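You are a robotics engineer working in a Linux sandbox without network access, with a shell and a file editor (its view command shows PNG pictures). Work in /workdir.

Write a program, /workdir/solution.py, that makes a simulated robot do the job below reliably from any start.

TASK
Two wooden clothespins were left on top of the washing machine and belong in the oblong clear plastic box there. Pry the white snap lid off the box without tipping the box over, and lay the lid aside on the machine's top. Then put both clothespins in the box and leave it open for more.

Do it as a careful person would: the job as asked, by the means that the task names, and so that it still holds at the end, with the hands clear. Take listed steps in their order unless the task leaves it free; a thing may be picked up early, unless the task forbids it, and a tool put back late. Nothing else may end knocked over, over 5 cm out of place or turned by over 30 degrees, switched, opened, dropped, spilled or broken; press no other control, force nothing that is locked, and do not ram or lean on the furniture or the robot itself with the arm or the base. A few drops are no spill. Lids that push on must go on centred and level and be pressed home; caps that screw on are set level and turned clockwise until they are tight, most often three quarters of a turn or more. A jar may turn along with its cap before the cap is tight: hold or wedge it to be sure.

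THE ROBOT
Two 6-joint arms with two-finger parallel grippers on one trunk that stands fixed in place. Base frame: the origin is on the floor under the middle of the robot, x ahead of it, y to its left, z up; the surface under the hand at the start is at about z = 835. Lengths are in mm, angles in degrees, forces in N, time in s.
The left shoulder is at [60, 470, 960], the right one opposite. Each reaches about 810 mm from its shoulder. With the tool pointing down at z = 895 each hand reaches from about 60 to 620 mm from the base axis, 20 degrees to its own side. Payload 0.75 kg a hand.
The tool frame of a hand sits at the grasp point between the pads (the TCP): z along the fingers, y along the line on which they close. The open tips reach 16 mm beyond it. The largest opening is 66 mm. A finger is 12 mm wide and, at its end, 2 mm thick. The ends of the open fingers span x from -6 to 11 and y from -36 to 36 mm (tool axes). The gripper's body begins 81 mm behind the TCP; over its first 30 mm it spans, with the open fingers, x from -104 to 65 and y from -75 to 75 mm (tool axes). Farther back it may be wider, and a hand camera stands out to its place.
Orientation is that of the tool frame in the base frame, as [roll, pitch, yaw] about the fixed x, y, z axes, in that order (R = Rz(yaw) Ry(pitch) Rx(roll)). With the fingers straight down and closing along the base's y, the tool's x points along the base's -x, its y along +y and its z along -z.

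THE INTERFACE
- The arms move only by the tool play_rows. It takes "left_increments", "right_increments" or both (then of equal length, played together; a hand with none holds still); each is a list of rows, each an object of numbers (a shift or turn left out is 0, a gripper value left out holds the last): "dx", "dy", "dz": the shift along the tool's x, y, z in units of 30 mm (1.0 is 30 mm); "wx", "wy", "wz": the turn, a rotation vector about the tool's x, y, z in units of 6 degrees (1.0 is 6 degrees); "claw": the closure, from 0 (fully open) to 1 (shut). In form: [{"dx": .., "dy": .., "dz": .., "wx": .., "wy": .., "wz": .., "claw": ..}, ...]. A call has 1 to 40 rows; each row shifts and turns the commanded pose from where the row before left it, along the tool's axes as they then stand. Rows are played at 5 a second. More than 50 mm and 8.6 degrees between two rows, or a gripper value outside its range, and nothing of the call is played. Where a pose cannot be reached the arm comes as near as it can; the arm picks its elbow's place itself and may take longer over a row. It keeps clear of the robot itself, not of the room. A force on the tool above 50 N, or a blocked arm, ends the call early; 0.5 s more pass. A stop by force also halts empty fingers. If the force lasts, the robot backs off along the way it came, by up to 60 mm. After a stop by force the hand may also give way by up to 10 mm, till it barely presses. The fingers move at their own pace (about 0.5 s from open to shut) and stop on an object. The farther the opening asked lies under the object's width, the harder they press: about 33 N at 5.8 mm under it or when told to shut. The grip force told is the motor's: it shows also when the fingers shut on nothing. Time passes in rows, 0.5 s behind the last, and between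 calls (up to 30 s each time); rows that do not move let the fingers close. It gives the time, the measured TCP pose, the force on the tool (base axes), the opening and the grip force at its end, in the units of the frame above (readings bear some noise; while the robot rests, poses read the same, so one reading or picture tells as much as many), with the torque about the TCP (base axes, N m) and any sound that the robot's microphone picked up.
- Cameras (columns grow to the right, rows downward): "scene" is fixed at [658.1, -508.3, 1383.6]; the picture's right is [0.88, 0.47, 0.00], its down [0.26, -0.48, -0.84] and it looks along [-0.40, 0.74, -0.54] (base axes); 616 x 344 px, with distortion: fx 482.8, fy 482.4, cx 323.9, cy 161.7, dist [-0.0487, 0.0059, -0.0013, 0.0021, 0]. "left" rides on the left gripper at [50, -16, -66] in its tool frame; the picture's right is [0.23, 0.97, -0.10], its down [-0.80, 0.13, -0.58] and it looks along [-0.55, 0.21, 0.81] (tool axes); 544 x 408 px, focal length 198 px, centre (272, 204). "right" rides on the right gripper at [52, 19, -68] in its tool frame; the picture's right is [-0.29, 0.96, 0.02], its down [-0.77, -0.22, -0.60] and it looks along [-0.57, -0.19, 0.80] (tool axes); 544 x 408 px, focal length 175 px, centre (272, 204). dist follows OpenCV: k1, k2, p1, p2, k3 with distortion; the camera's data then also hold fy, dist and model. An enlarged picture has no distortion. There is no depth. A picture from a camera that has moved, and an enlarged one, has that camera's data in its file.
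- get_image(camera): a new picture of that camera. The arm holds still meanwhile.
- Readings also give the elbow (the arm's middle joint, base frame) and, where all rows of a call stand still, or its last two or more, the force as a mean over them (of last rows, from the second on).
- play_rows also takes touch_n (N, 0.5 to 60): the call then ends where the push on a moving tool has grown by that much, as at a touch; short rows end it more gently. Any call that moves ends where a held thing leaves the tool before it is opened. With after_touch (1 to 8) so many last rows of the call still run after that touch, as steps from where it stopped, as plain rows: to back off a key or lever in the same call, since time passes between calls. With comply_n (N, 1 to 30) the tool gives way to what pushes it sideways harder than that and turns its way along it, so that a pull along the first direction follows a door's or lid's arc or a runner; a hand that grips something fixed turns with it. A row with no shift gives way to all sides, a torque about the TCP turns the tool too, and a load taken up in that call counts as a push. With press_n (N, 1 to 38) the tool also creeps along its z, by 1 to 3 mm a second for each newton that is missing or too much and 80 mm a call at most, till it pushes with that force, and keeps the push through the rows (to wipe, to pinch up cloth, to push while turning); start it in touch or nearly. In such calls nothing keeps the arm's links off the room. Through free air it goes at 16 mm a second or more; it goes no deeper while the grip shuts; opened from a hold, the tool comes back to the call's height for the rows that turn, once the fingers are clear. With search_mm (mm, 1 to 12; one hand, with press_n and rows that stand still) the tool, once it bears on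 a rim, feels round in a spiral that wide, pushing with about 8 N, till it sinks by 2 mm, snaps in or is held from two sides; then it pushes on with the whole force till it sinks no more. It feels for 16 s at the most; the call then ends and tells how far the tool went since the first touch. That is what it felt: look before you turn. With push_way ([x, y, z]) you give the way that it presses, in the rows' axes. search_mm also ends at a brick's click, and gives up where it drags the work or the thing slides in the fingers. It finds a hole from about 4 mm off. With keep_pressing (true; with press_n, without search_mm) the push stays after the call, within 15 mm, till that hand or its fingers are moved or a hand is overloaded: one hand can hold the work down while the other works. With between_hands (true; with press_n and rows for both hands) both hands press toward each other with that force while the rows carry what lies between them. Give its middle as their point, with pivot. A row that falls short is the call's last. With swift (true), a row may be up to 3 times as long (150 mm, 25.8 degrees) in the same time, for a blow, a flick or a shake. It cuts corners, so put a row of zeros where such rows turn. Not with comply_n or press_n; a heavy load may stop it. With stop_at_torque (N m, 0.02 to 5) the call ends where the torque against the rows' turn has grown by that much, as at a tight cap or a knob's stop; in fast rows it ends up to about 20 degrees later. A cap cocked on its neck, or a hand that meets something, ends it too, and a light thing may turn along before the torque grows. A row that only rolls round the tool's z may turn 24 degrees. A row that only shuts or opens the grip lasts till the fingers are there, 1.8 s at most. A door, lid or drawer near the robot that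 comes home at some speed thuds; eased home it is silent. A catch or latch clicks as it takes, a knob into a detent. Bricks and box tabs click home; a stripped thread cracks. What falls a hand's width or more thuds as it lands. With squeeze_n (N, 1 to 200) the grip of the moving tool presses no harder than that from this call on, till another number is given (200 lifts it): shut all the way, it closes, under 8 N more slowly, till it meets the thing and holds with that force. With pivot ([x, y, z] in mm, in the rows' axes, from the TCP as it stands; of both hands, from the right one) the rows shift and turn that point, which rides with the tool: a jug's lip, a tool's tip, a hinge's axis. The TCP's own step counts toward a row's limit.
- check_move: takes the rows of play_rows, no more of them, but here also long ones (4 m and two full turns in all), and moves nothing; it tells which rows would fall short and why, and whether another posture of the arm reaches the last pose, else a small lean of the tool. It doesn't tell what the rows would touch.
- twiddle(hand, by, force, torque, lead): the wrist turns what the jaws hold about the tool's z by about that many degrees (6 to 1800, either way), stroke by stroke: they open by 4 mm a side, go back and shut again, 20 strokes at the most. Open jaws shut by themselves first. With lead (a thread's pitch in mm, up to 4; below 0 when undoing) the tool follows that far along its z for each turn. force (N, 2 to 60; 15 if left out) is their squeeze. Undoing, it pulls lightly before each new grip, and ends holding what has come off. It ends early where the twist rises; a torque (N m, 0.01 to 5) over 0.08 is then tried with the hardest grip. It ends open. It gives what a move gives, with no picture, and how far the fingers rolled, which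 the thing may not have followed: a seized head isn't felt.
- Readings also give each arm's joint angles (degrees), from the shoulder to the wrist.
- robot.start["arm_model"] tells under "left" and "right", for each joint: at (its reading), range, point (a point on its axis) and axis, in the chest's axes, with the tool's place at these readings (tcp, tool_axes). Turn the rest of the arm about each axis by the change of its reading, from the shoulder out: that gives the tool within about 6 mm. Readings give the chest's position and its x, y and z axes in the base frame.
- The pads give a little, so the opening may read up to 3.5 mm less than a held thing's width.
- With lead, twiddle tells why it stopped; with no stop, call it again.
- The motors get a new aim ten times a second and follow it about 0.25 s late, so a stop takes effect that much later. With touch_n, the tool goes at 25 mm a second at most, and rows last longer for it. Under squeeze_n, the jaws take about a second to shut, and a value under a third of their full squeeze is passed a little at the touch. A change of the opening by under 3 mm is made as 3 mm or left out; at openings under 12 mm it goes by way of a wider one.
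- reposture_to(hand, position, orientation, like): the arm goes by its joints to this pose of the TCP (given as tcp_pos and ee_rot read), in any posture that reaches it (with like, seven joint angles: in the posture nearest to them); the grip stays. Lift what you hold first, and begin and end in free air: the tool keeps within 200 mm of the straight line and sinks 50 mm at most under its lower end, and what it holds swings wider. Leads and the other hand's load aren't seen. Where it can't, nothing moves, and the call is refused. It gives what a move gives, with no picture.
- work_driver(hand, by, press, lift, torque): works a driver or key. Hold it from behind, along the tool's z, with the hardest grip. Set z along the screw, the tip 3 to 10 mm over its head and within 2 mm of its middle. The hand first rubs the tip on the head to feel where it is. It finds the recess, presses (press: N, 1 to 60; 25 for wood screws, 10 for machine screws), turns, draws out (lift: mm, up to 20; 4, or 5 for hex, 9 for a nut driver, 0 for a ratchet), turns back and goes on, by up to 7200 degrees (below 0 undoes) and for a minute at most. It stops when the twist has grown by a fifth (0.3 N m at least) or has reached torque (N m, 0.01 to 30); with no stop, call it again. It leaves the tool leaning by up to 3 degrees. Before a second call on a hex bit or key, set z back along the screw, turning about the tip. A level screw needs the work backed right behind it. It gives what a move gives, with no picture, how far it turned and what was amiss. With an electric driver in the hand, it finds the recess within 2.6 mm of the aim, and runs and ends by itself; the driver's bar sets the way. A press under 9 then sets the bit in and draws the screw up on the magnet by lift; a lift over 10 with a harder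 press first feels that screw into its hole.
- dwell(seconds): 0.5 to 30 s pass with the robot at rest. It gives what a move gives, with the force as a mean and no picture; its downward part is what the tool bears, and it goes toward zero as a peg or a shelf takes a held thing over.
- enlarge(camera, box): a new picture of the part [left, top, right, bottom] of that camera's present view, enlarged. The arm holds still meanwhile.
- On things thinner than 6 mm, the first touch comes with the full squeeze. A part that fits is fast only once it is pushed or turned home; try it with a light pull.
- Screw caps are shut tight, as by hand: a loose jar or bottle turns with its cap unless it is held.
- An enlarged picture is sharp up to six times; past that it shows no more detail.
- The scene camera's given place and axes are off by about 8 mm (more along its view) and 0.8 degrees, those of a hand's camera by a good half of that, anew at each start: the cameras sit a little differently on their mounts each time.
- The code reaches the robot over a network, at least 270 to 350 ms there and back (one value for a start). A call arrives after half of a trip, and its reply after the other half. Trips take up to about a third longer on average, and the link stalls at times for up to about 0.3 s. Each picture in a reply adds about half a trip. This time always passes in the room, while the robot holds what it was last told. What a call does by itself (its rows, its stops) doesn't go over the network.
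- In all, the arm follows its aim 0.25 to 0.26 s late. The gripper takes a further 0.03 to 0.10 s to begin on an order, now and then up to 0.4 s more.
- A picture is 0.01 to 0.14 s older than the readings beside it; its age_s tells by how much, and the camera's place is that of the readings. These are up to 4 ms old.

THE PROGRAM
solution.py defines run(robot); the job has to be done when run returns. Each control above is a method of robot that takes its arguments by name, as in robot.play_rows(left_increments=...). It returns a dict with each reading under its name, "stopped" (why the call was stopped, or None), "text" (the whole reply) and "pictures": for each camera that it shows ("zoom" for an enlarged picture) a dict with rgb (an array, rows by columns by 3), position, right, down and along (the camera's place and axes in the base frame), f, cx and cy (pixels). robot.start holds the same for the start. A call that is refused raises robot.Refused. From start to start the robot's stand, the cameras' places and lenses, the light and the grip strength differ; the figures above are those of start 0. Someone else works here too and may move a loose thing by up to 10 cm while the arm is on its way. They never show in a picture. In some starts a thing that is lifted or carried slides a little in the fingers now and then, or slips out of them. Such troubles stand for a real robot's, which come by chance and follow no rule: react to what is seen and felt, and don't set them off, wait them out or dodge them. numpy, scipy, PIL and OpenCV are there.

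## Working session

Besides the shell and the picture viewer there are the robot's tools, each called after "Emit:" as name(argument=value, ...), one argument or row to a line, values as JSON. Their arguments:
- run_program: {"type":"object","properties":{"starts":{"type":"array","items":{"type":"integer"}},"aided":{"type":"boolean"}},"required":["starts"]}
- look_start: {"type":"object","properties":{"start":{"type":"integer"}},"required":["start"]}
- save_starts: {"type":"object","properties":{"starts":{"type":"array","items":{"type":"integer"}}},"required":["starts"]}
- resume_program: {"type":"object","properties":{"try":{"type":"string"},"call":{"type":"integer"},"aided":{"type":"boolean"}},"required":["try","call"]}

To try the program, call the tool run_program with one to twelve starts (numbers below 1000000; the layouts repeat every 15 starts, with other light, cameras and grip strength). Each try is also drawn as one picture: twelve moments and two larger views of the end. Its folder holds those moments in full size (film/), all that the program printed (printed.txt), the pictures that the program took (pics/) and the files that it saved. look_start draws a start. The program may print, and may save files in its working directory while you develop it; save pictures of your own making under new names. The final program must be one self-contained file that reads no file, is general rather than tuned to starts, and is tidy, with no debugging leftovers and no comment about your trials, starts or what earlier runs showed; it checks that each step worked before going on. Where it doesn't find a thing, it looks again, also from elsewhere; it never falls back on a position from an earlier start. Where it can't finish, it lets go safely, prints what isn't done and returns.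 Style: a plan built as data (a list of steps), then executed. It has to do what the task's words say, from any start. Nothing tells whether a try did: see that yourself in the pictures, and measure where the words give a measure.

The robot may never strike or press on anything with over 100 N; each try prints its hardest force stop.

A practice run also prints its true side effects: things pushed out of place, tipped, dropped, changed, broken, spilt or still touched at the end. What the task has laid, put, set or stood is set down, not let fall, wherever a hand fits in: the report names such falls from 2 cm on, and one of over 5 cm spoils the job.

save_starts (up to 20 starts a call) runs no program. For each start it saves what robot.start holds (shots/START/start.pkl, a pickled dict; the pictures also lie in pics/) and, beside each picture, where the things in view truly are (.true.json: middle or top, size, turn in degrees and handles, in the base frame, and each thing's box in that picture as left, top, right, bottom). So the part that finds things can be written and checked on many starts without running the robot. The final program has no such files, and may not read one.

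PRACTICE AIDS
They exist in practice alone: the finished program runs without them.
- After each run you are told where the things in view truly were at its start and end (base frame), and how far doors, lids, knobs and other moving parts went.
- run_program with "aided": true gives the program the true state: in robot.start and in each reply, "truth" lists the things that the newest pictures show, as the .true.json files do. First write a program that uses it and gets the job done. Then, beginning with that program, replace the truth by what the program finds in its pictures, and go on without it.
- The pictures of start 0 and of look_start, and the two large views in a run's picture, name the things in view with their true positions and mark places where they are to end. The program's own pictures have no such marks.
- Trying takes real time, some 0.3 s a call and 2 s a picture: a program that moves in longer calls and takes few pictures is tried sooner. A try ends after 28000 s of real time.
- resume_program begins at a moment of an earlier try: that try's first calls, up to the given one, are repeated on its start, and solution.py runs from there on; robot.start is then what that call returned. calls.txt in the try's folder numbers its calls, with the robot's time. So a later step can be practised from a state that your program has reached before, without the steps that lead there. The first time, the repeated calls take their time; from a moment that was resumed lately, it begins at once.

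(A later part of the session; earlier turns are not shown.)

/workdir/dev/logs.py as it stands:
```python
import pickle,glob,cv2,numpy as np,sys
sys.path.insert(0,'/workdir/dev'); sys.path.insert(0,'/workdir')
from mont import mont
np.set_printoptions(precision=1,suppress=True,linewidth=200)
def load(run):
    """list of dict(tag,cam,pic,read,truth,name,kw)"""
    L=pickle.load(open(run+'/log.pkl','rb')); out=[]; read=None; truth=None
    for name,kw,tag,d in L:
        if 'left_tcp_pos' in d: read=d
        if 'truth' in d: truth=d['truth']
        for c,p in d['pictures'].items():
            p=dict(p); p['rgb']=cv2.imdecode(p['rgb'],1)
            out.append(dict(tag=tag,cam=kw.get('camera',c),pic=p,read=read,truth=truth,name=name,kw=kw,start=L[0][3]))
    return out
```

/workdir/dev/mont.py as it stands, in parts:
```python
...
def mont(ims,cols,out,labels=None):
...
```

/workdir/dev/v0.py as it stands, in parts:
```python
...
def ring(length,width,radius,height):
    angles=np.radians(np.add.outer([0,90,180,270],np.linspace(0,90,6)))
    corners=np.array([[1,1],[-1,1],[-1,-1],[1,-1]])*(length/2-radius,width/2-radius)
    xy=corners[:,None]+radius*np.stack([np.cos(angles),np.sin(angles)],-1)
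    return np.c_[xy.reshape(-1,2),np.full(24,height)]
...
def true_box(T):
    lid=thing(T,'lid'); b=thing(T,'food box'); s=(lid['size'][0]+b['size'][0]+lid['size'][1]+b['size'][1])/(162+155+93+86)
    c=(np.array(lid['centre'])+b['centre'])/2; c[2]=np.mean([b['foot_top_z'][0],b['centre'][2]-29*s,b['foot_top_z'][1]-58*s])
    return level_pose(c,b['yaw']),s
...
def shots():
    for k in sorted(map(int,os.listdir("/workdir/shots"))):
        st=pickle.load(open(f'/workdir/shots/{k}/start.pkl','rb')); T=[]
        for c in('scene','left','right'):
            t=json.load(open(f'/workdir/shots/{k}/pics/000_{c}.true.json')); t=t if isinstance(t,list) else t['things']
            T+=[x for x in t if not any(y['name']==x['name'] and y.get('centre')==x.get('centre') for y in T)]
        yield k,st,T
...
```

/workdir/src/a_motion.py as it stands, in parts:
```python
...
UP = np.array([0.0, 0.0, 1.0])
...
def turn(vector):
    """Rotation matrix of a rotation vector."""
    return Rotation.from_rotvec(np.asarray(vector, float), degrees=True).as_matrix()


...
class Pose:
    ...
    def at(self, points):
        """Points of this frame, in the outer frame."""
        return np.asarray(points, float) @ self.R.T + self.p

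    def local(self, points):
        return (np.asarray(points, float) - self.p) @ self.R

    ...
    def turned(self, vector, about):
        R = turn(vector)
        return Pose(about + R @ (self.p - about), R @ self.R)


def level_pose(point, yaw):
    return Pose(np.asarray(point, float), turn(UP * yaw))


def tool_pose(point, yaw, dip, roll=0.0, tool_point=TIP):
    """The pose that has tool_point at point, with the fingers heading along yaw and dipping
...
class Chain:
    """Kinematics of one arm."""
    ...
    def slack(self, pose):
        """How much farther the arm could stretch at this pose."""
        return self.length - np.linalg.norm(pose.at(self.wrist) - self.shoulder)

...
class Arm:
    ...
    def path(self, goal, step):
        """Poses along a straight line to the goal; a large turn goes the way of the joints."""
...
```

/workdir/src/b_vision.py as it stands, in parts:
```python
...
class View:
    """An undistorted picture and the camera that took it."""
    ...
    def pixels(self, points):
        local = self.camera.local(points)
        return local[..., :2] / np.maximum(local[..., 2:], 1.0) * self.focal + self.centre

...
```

View /workdir/dev/m1.png

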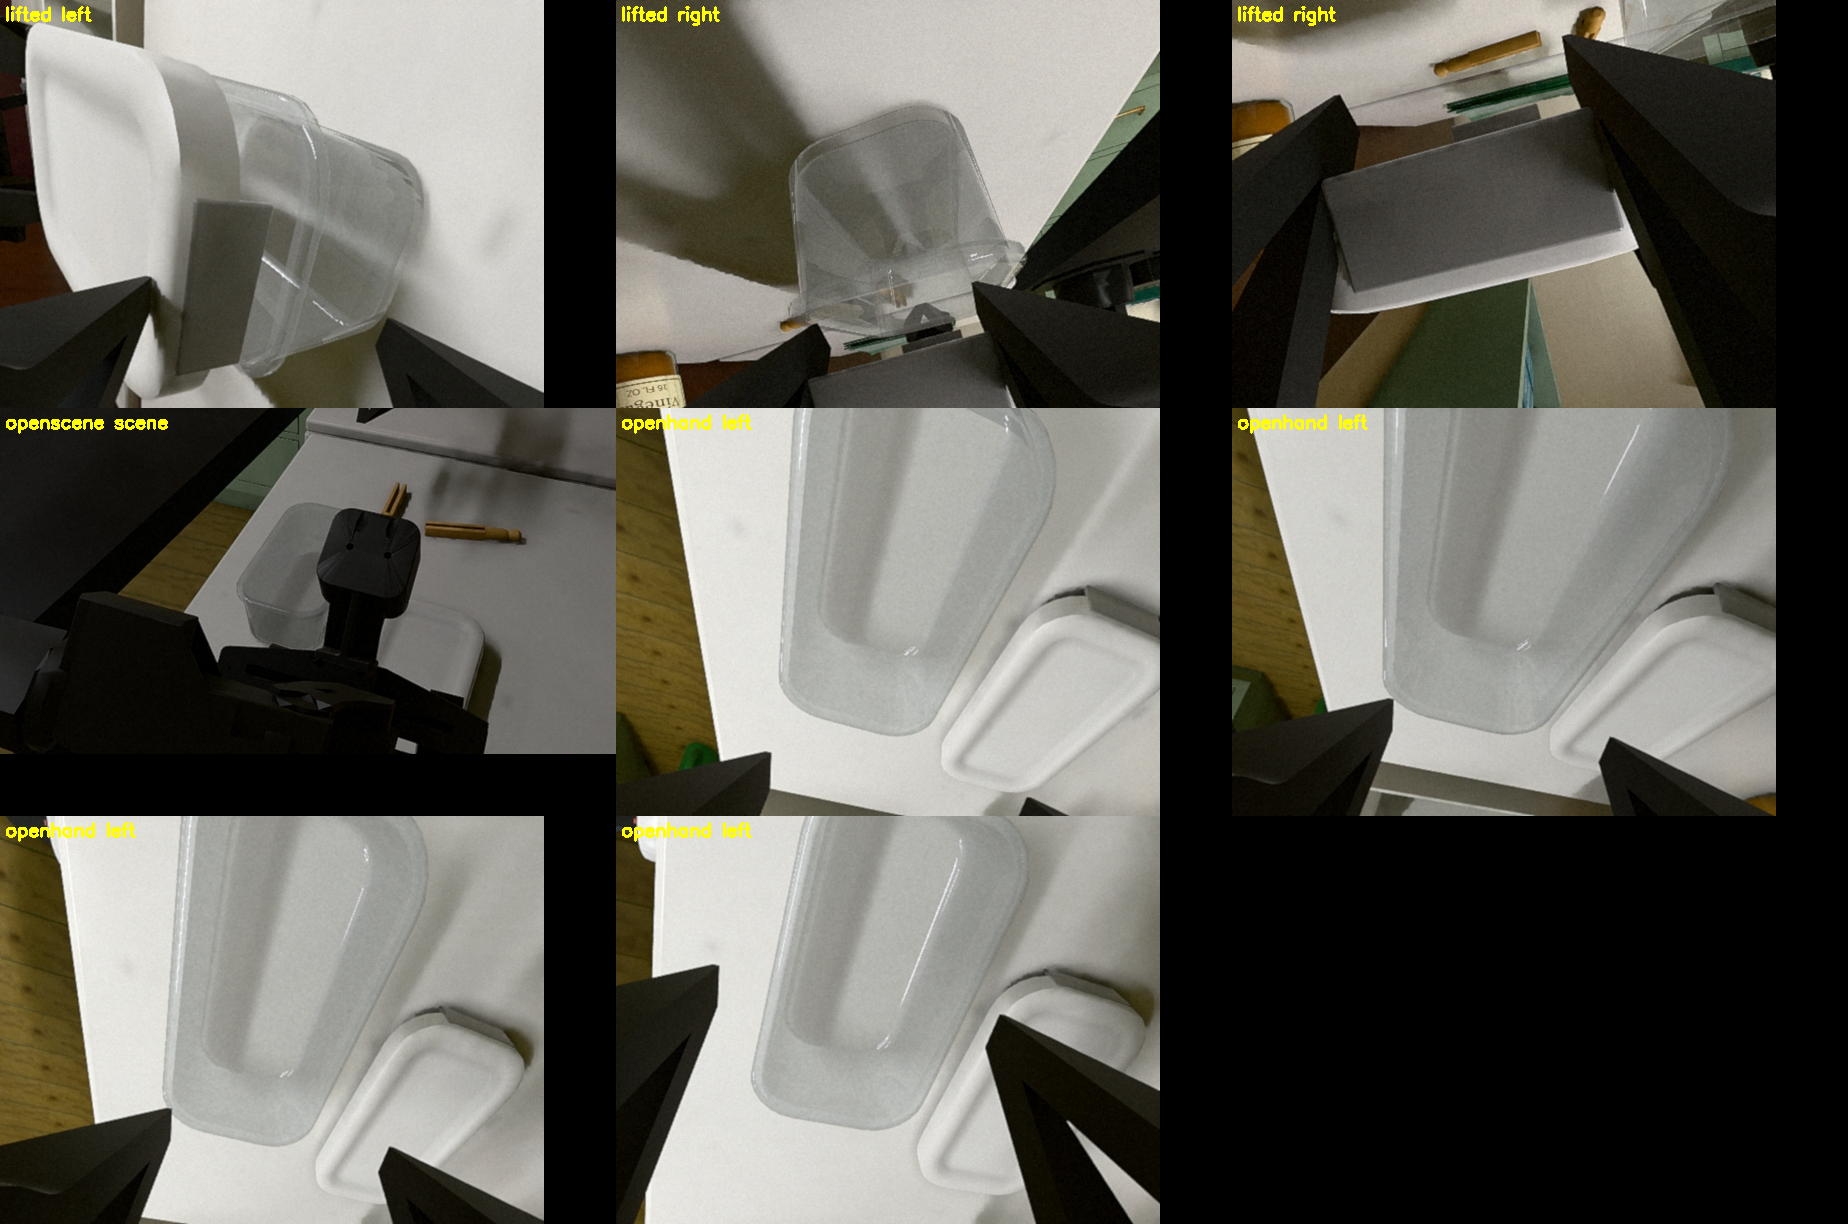

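View /workdir/runs/015_start0/film.png

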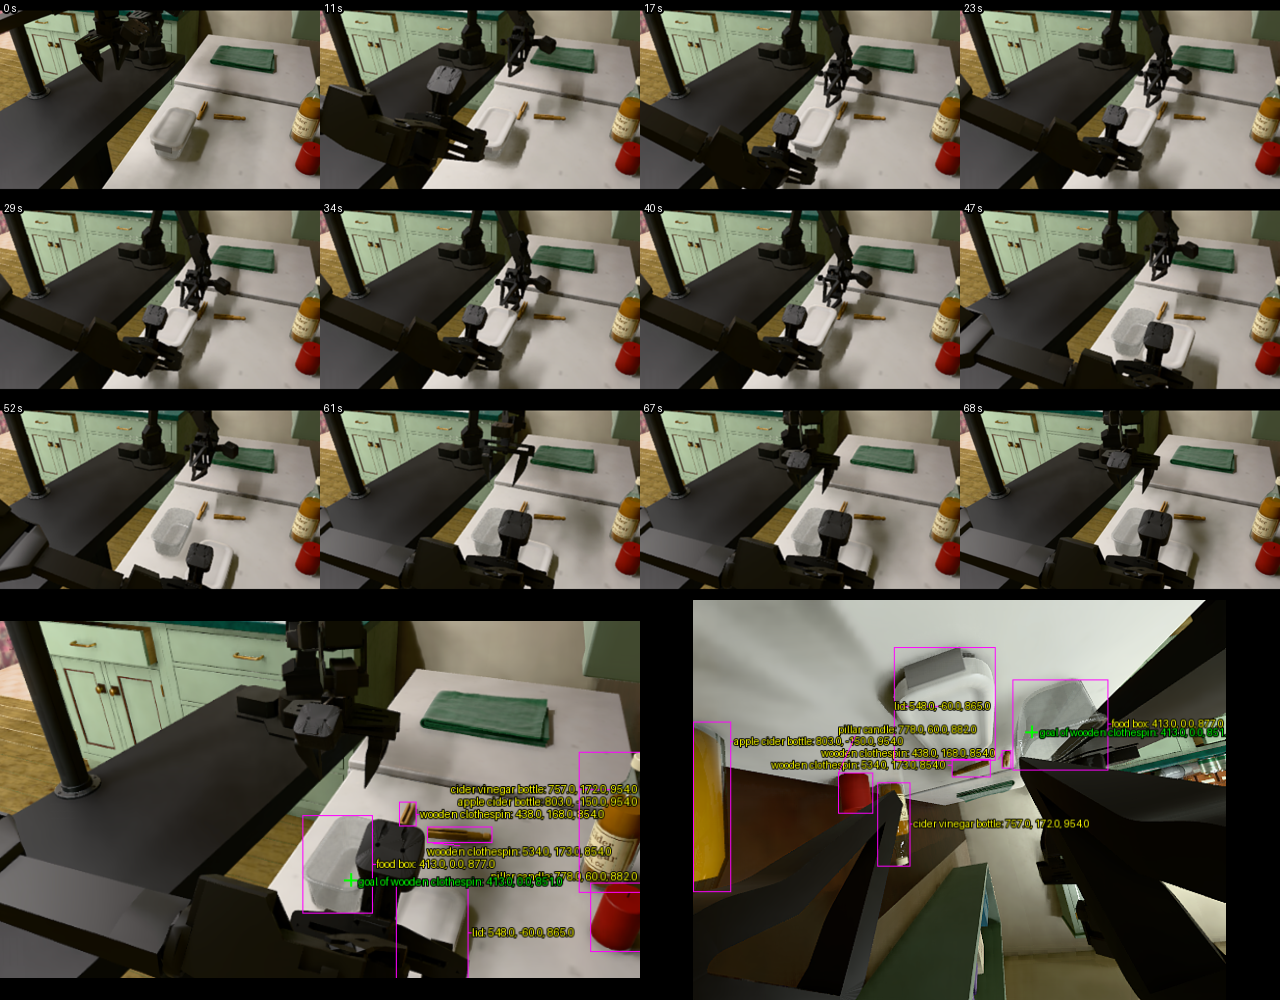

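```bash
cd /workdir && cat > dev/p0.py <<'E'
from v0 import *
from scipy.spatial import ConvexHull
def block(*layers): return np.array([[x,s*y,z] for x0,x1,y,z in layers for x in(x0,x1) for s in(1,-1)],float)
HAND=[block((-2,9,10,16),(-25,22,41,-50),(-35,25,43,-81)),block((35,66,35,-60),(35,70,35,-100)),block((-35,35,75,-81),(-35,35,75,-130)),block((-104,-35,25,-81),(-104,-35,25,-115))]
EQ=[ConvexHull(p).equations for p in HAND]
def clearance(tool,pts):
    l=tool.local(pts); return min((l@e[:,:3].T+e[:,3]).max(1).min() for e in EQ)
def dense(r,n=80):
    r=np.vstack([r,r[:1]]); w=np.r_[0,np.cumsum(np.linalg.norm(np.diff(r,axis=0),axis=1))]
    return np.column_stack([np.interp(np.linspace(0,w[-1],n),w,a) for a in r.T])
RIM=np.vstack([dense(ring(141,72,20,58)),dense(ring(155,86,26,58)),dense(ring(155,86,26,48))])
for kk,st,T in shots():
    if kk>14: break
    b,k=true_box(T); pins=[level_pose(t['centre'],t['yaw']) for t in T if 'pin' in t['name']]
    for pin in pins:
        res=[]
        for side,sg in(('left',1),('right',-1)):
            ch=Chain(st,side); best=(-99,)
            out=pin.p-ch.shoulder
            P=pin if pin.R[:,0]@out>0 else pin.turned(UP*180,pin.p)
            for dip in(90,80,70,62,55,48,44):
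              for off in(0,15,30):
                G=tool_pose([-off,0,-4],0,dip)
                for lean in(0,10,20,30):
                    pk=P.turned(P.R[:,0]*lean*np.sign(P.R[:,1]@out),P.p)@G
                    if ch.slack(pk)>12 and min(pk.at(h)[:,2].min() for h in HAND[1:])-b.p[2]>8: break
                else: continue
                for inc in(0,7,14,21):
                  for pl in(0,8,16,24):
                    for x0 in(-12,0,12):
                        z0=max(10.5+13,10.5+50*np.sin(np.radians(inc)))
                        d=58-z0-off*np.sin(np.radians(inc))
                        Q=level_pose([x0*sg,-1.3*d*np.tan(np.radians(pl)),z0],90+90*sg); Q=Q@Pose(np.zeros(3),turn([0,inc,0])); Q=Q.turned([-pl,0,0],Q.p)
                        t=Q@G
                        if ch.slack(b@t)<12: continue
                        c=clearance(t,RIM*k); s=c-0.15*lean-0.05*pl-0.5*(z0-23.5)-0.1*abs(x0)
                        if s>best[0]: best=(round(s,1),side,'clear',round(c,1),'dip',dip,'off',off,'lean',lean,'inc',inc,'pl',pl,'x0',x0)
            res.append(' '.join(map(str,best)))
        print(kk,pin.p[:2],res)
E
cd dev; sed -i 's#shots/#/workdir/shots/#g; s#listdir(.shots.)#listdir("/workdir/shots")#' v0.py; time python p0.py
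```

```text
0 [438. 168.] ['11.7 left clear 14.1 dip 70 off 30 lean 0 inc 21 pl 0 x0 0', '6.0 right clear 12.9 dip 62 off 30 lean 30 inc 21 pl 0 x0 0']
0 [534. 173.] ['11.7 left clear 14.1 dip 70 off 30 lean 0 inc 21 pl 0 x0 0', '-99']
1 [470. 110.] ['6.0 left clear 9.7 dip 48 off 30 lean 0 inc 21 pl 0 x0 -12', '6.8 right clear 13.7 dip 70 off 30 lean 30 inc 21 pl 0 x0 0']
1 [559. 108.] ['6.0 left clear 9.7 dip 48 off 30 lean 0 inc 21 pl 0 x0 -12', '-99']
2 [488.  38.] ['-4.6 left clear -3.8 dip 48 off 30 lean 0 inc 14 pl 16 x0 0', '10.0 right clear 13.9 dip 70 off 30 lean 10 inc 21 pl 0 x0 0']
2 [573.  15.] ['-4.6 left clear -3.8 dip 48 off 30 lean 0 inc 14 pl 16 x0 0', '8.5 right clear 13.9 dip 70 off 30 lean 20 inc 21 pl 0 x0 0']
3 [487.  -8.] ['-16.9 left clear -14.5 dip 44 off 30 lean 0 inc 14 pl 24 x0 12', '11.5 right clear 14.0 dip 70 off 30 lean 0 inc 21 pl 0 x0 0']
3 [584. -25.] ['-21.9 left clear -18.0 dip 48 off 30 lean 10 inc 7 pl 24 x0 12', '8.5 right clear 14.0 dip 70 off 30 lean 20 inc 21 pl 0 x0 0']
4 [458. 116.] ['7.9 left clear 10.4 dip 55 off 30 lean 0 inc 21 pl 0 x0 0', '8.2 right clear 13.6 dip 70 off 30 lean 20 inc 21 pl 0 x0 0']
4 [538. 118.] ['7.9 left clear 10.4 dip 55 off 30 lean 0 inc 21 pl 0 x0 0', '-99']
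5 [502. 125.] ['5.7 left clear 8.2 dip 48 off 30 lean 0 inc 21 pl 0 x0 0', '5.1 right clear 12.1 dip 62 off 30 lean 30 inc 21 pl 0 x0 0']
5 [598. 135.] ['5.7 left clear 8.2 dip 48 off 30 lean 0 inc 21 pl 0 x0 0', '-99']
6 [472.  88.] ['4.1 left clear 6.6 dip 44 off 30 lean 0 inc 21 pl 0 x0 0', '8.1 right clear 13.5 dip 70 off 30 lean 20 inc 21 pl 0 x0 0']
6 [564.  85.] ['4.1 left clear 6.6 dip 44 off 30 lean 0 inc 21 pl 0 x0 0', '3.5 right clear 10.4 dip 55 off 30 lean 30 inc 21 pl 0 x0 0']
7 [463. 109.] ['6.3 left clear 9.9 dip 48 off 30 lean 0 inc 21 pl 0 x0 -12', '8.5 right clear 14.0 dip 70 off 30 lean 20 inc 21 pl 0 x0 0']
7 [562. 110.] ['6.3 left clear 9.9 dip 48 off 30 lean 0 inc 21 pl 0 x0 -12', '-99']
8 [425. 217.] ['11.2 left clear 13.7 dip 70 off 30 lean 0 inc 21 pl 0 x0 0', '-99']
8 [519. 212.] ['11.2 left clear 13.7 dip 70 off 30 lean 0 inc 21 pl 0 x0 0', '-99']
9 [475. 115.] ['6.3 left clear 9.9 dip 48 off 30 lean 0 inc 21 pl 0 x0 -12', '7.0 right clear 14.0 dip 70 off 30 lean 30 inc 21 pl 0 x0 0']
9 [569. 109.] ['6.3 left clear 9.9 dip 48 off 30 lean 0 inc 21 pl 0 x0 -12', '-99']
10 [508.  68.] ['-0.5 left clear 2.8 dip 48 off 30 lean 0 inc 21 pl 16 x0 0', '8.3 right clear 13.7 dip 70 off 30 lean 20 inc 21 pl 0 x0 0']
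10 [605.  56.] ['-0.5 left clear 2.8 dip 48 off 30 lean 0 inc 21 pl 16 x0 0', '3.5 right clear 10.5 dip 55 off 30 lean 30 inc 21 pl 0 x0 0']
11 [472. 119.] ['6.1 left clear 9.7 dip 48 off 30 lean 0 inc 21 pl 0 x0 -12', '6.8 right clear 13.8 dip 70 off 30 lean 30 inc 21 pl 0 x0 0']
11 [545. 130.] ['6.1 left clear 9.7 dip 48 off 30 lean 0 inc 21 pl 0 x0 -12', '-99']
12 [510. 111.] ['2.0 left clear 6.1 dip 44 off 30 lean 0 inc 21 pl 8 x0 -12', '5.2 right clear 12.1 dip 62 off 30 lean 30 inc 21 pl 0 x0 0']
12 [605. 119.] ['2.0 left clear 6.1 dip 44 off 30 lean 0 inc 21 pl 8 x0 -12', '-99']
13 [482. 112.] ['5.4 left clear 9.1 dip 44 off 30 lean 0 inc 21 pl 0 x0 -12', '6.8 right clear 13.7 dip 70 off 30 lean 30 inc 21 pl 0 x0 0']
13 [580. 114.] ['5.4 left clear 9.1 dip 44 off 30 lean 0 inc 21 pl 0 x0 -12', '-99']
14 [504. 134.] ['5.7 left clear 8.1 dip 48 off 30 lean 0 inc 21 pl 0 x0 0', '3.5 right clear 10.5 dip 55 off 30 lean 30 inc 21 pl 0 x0 0']
14 [579. 147.] ['5.7 left clear 8.1 dip 48 off 30 lean 0 inc 21 pl 0 x0 0', '-99']
real	0m4.231s
user	0m4.181s
sys	0m0.095s
```

```bash
cd /workdir
python - <<'E'
import sys; sys.path.insert(0,'dev')
from v0 import *
ims=[];lab=[]
for k,st,T in shots():
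    if k in(3,7,12,1001):
        for c in('scene','left','right'):
            ims.append(st['pictures'][c]['rgb'][:,:,::-1]);lab.append(f'{k} {c}')
mont(ims,3,'dev/m1.png',lab)
E
```

```text
(no output)
```

View /workdir/dev/m1.png

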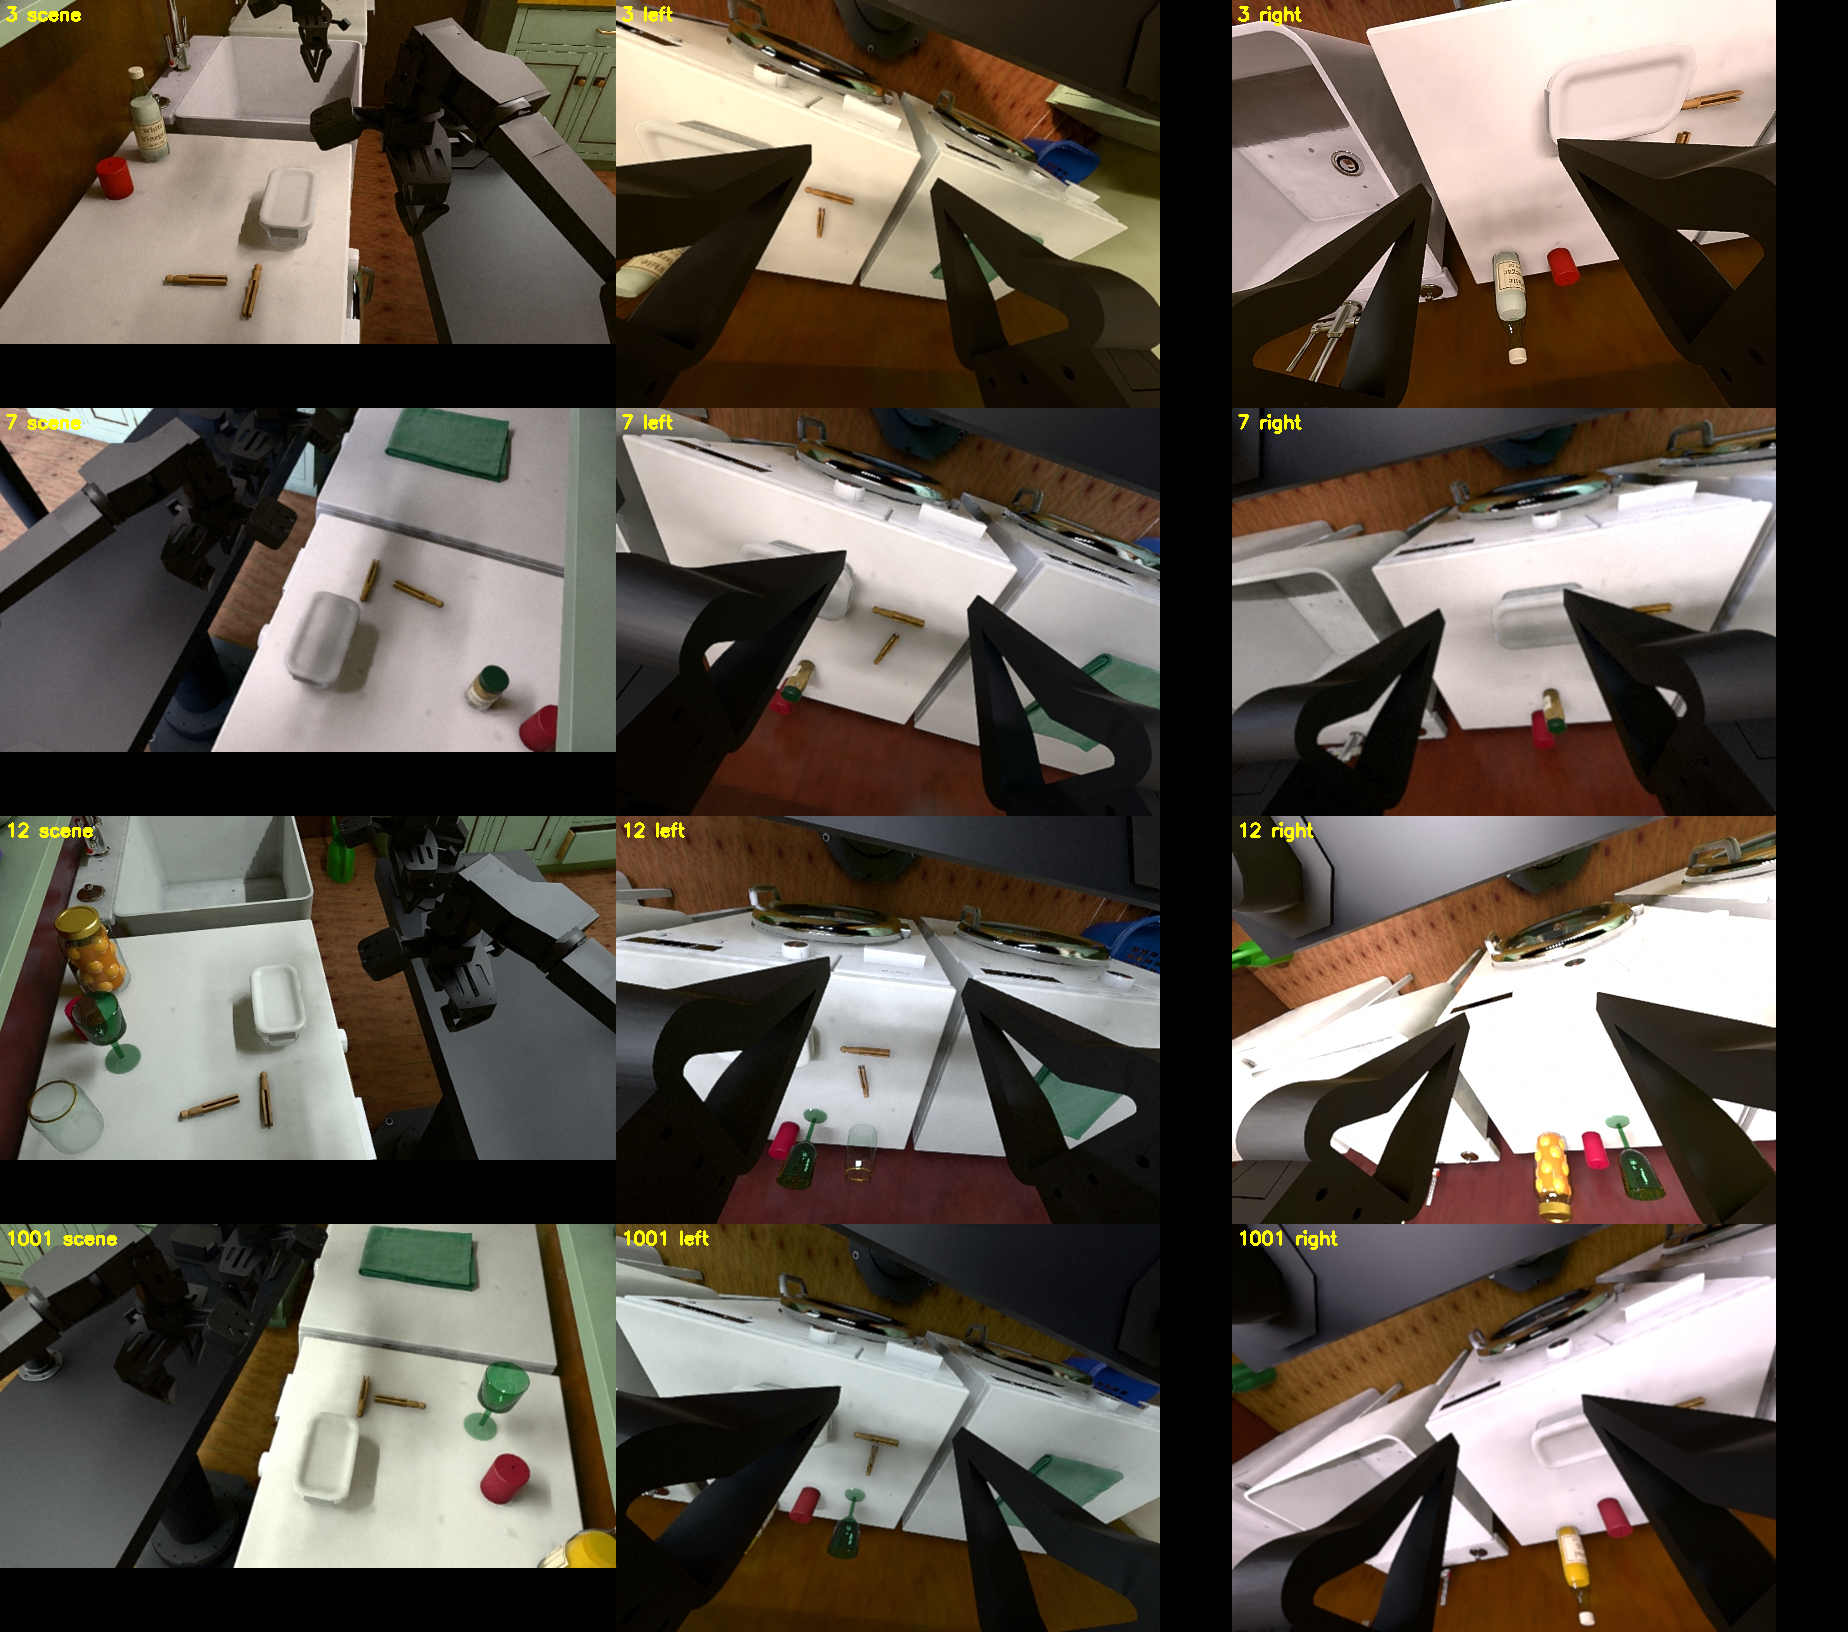

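```bash
cd /workdir && python - <<'E'
import sys; sys.path.insert(0,'dev')
from v0 import *
np.set_printoptions(precision=2)
ims=[];rows=[]
for k,st,T in shots():
    pins=[level_pose(t['centre'],t['yaw']) for t in T if 'pin' in t['name']]
    p=st['pictures']['scene']; v=View(p); c=v.pixels(np.mean([q.p for q in pins],0)); l,t=np.clip(c-(77,43),0,v.size-(154,86)).astype(int)
    rgb=v.rgb[t:t+86,l:l+154]; g=rgb.mean(2); white=np.median(rgb[g>np.percentile(g,60)],0)
    s=cv2.GaussianBlur(rgb,(0,0),.8)/white; R,G,B=s.transpose(2,0,1)
    w=(R-B)/(R+B+0.1); m=w>0.2; h=((G-B)/(R-B+1e-6))[m]
    rows.append([*white/white.mean(),white.mean()/100,*np.percentile(w[m],[50,90]),*np.percentile(h,[5,50,95]),np.percentile(w[cv2.dilate(m.astype(np.uint8),np.ones((9,9)))==0],99.5)])
    ims.append(cv2.resize(rgb[:,:,::-1].astype(np.uint8),None,fx=1.5,fy=1.5))
rows=np.array(rows); print(rows.min(0),np.median(rows,0),rows.max(0),sep='\n')
mont(ims,8,'dev/m1.png')
names={}
for k,st,T in shots():
    b,_=true_box(T)
    for t in T:
        if 'size' in t: names.setdefault(t['name'],[]).append(b.local(t['centre'])[:2])
for n,v in names.items(): print(n,len(v),np.min(v,0).round(),np.max(v,0).round())
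E
```

```text
[0.98 0.97 0.84 0.92 0.27 0.33 0.38 0.48 0.51 0.01]
[1.05 1.01 0.94 1.8  0.36 0.52 0.54 0.6  0.67 0.08]
[1.14 1.06 1.   2.43 0.45 0.72 0.64 0.71 0.98 0.18]
food box 40 [0. 0.] [0. 0.]
wooden clothespin 80 [ 156. -141.] [182. -39.]
lid 40 [0. 0.] [0. 0.]
apple cider bottle 1 [ 219. -300.] [ 219. -300.]
white vinegar bottle 1 [-182. -339.] [-182. -339.]
```

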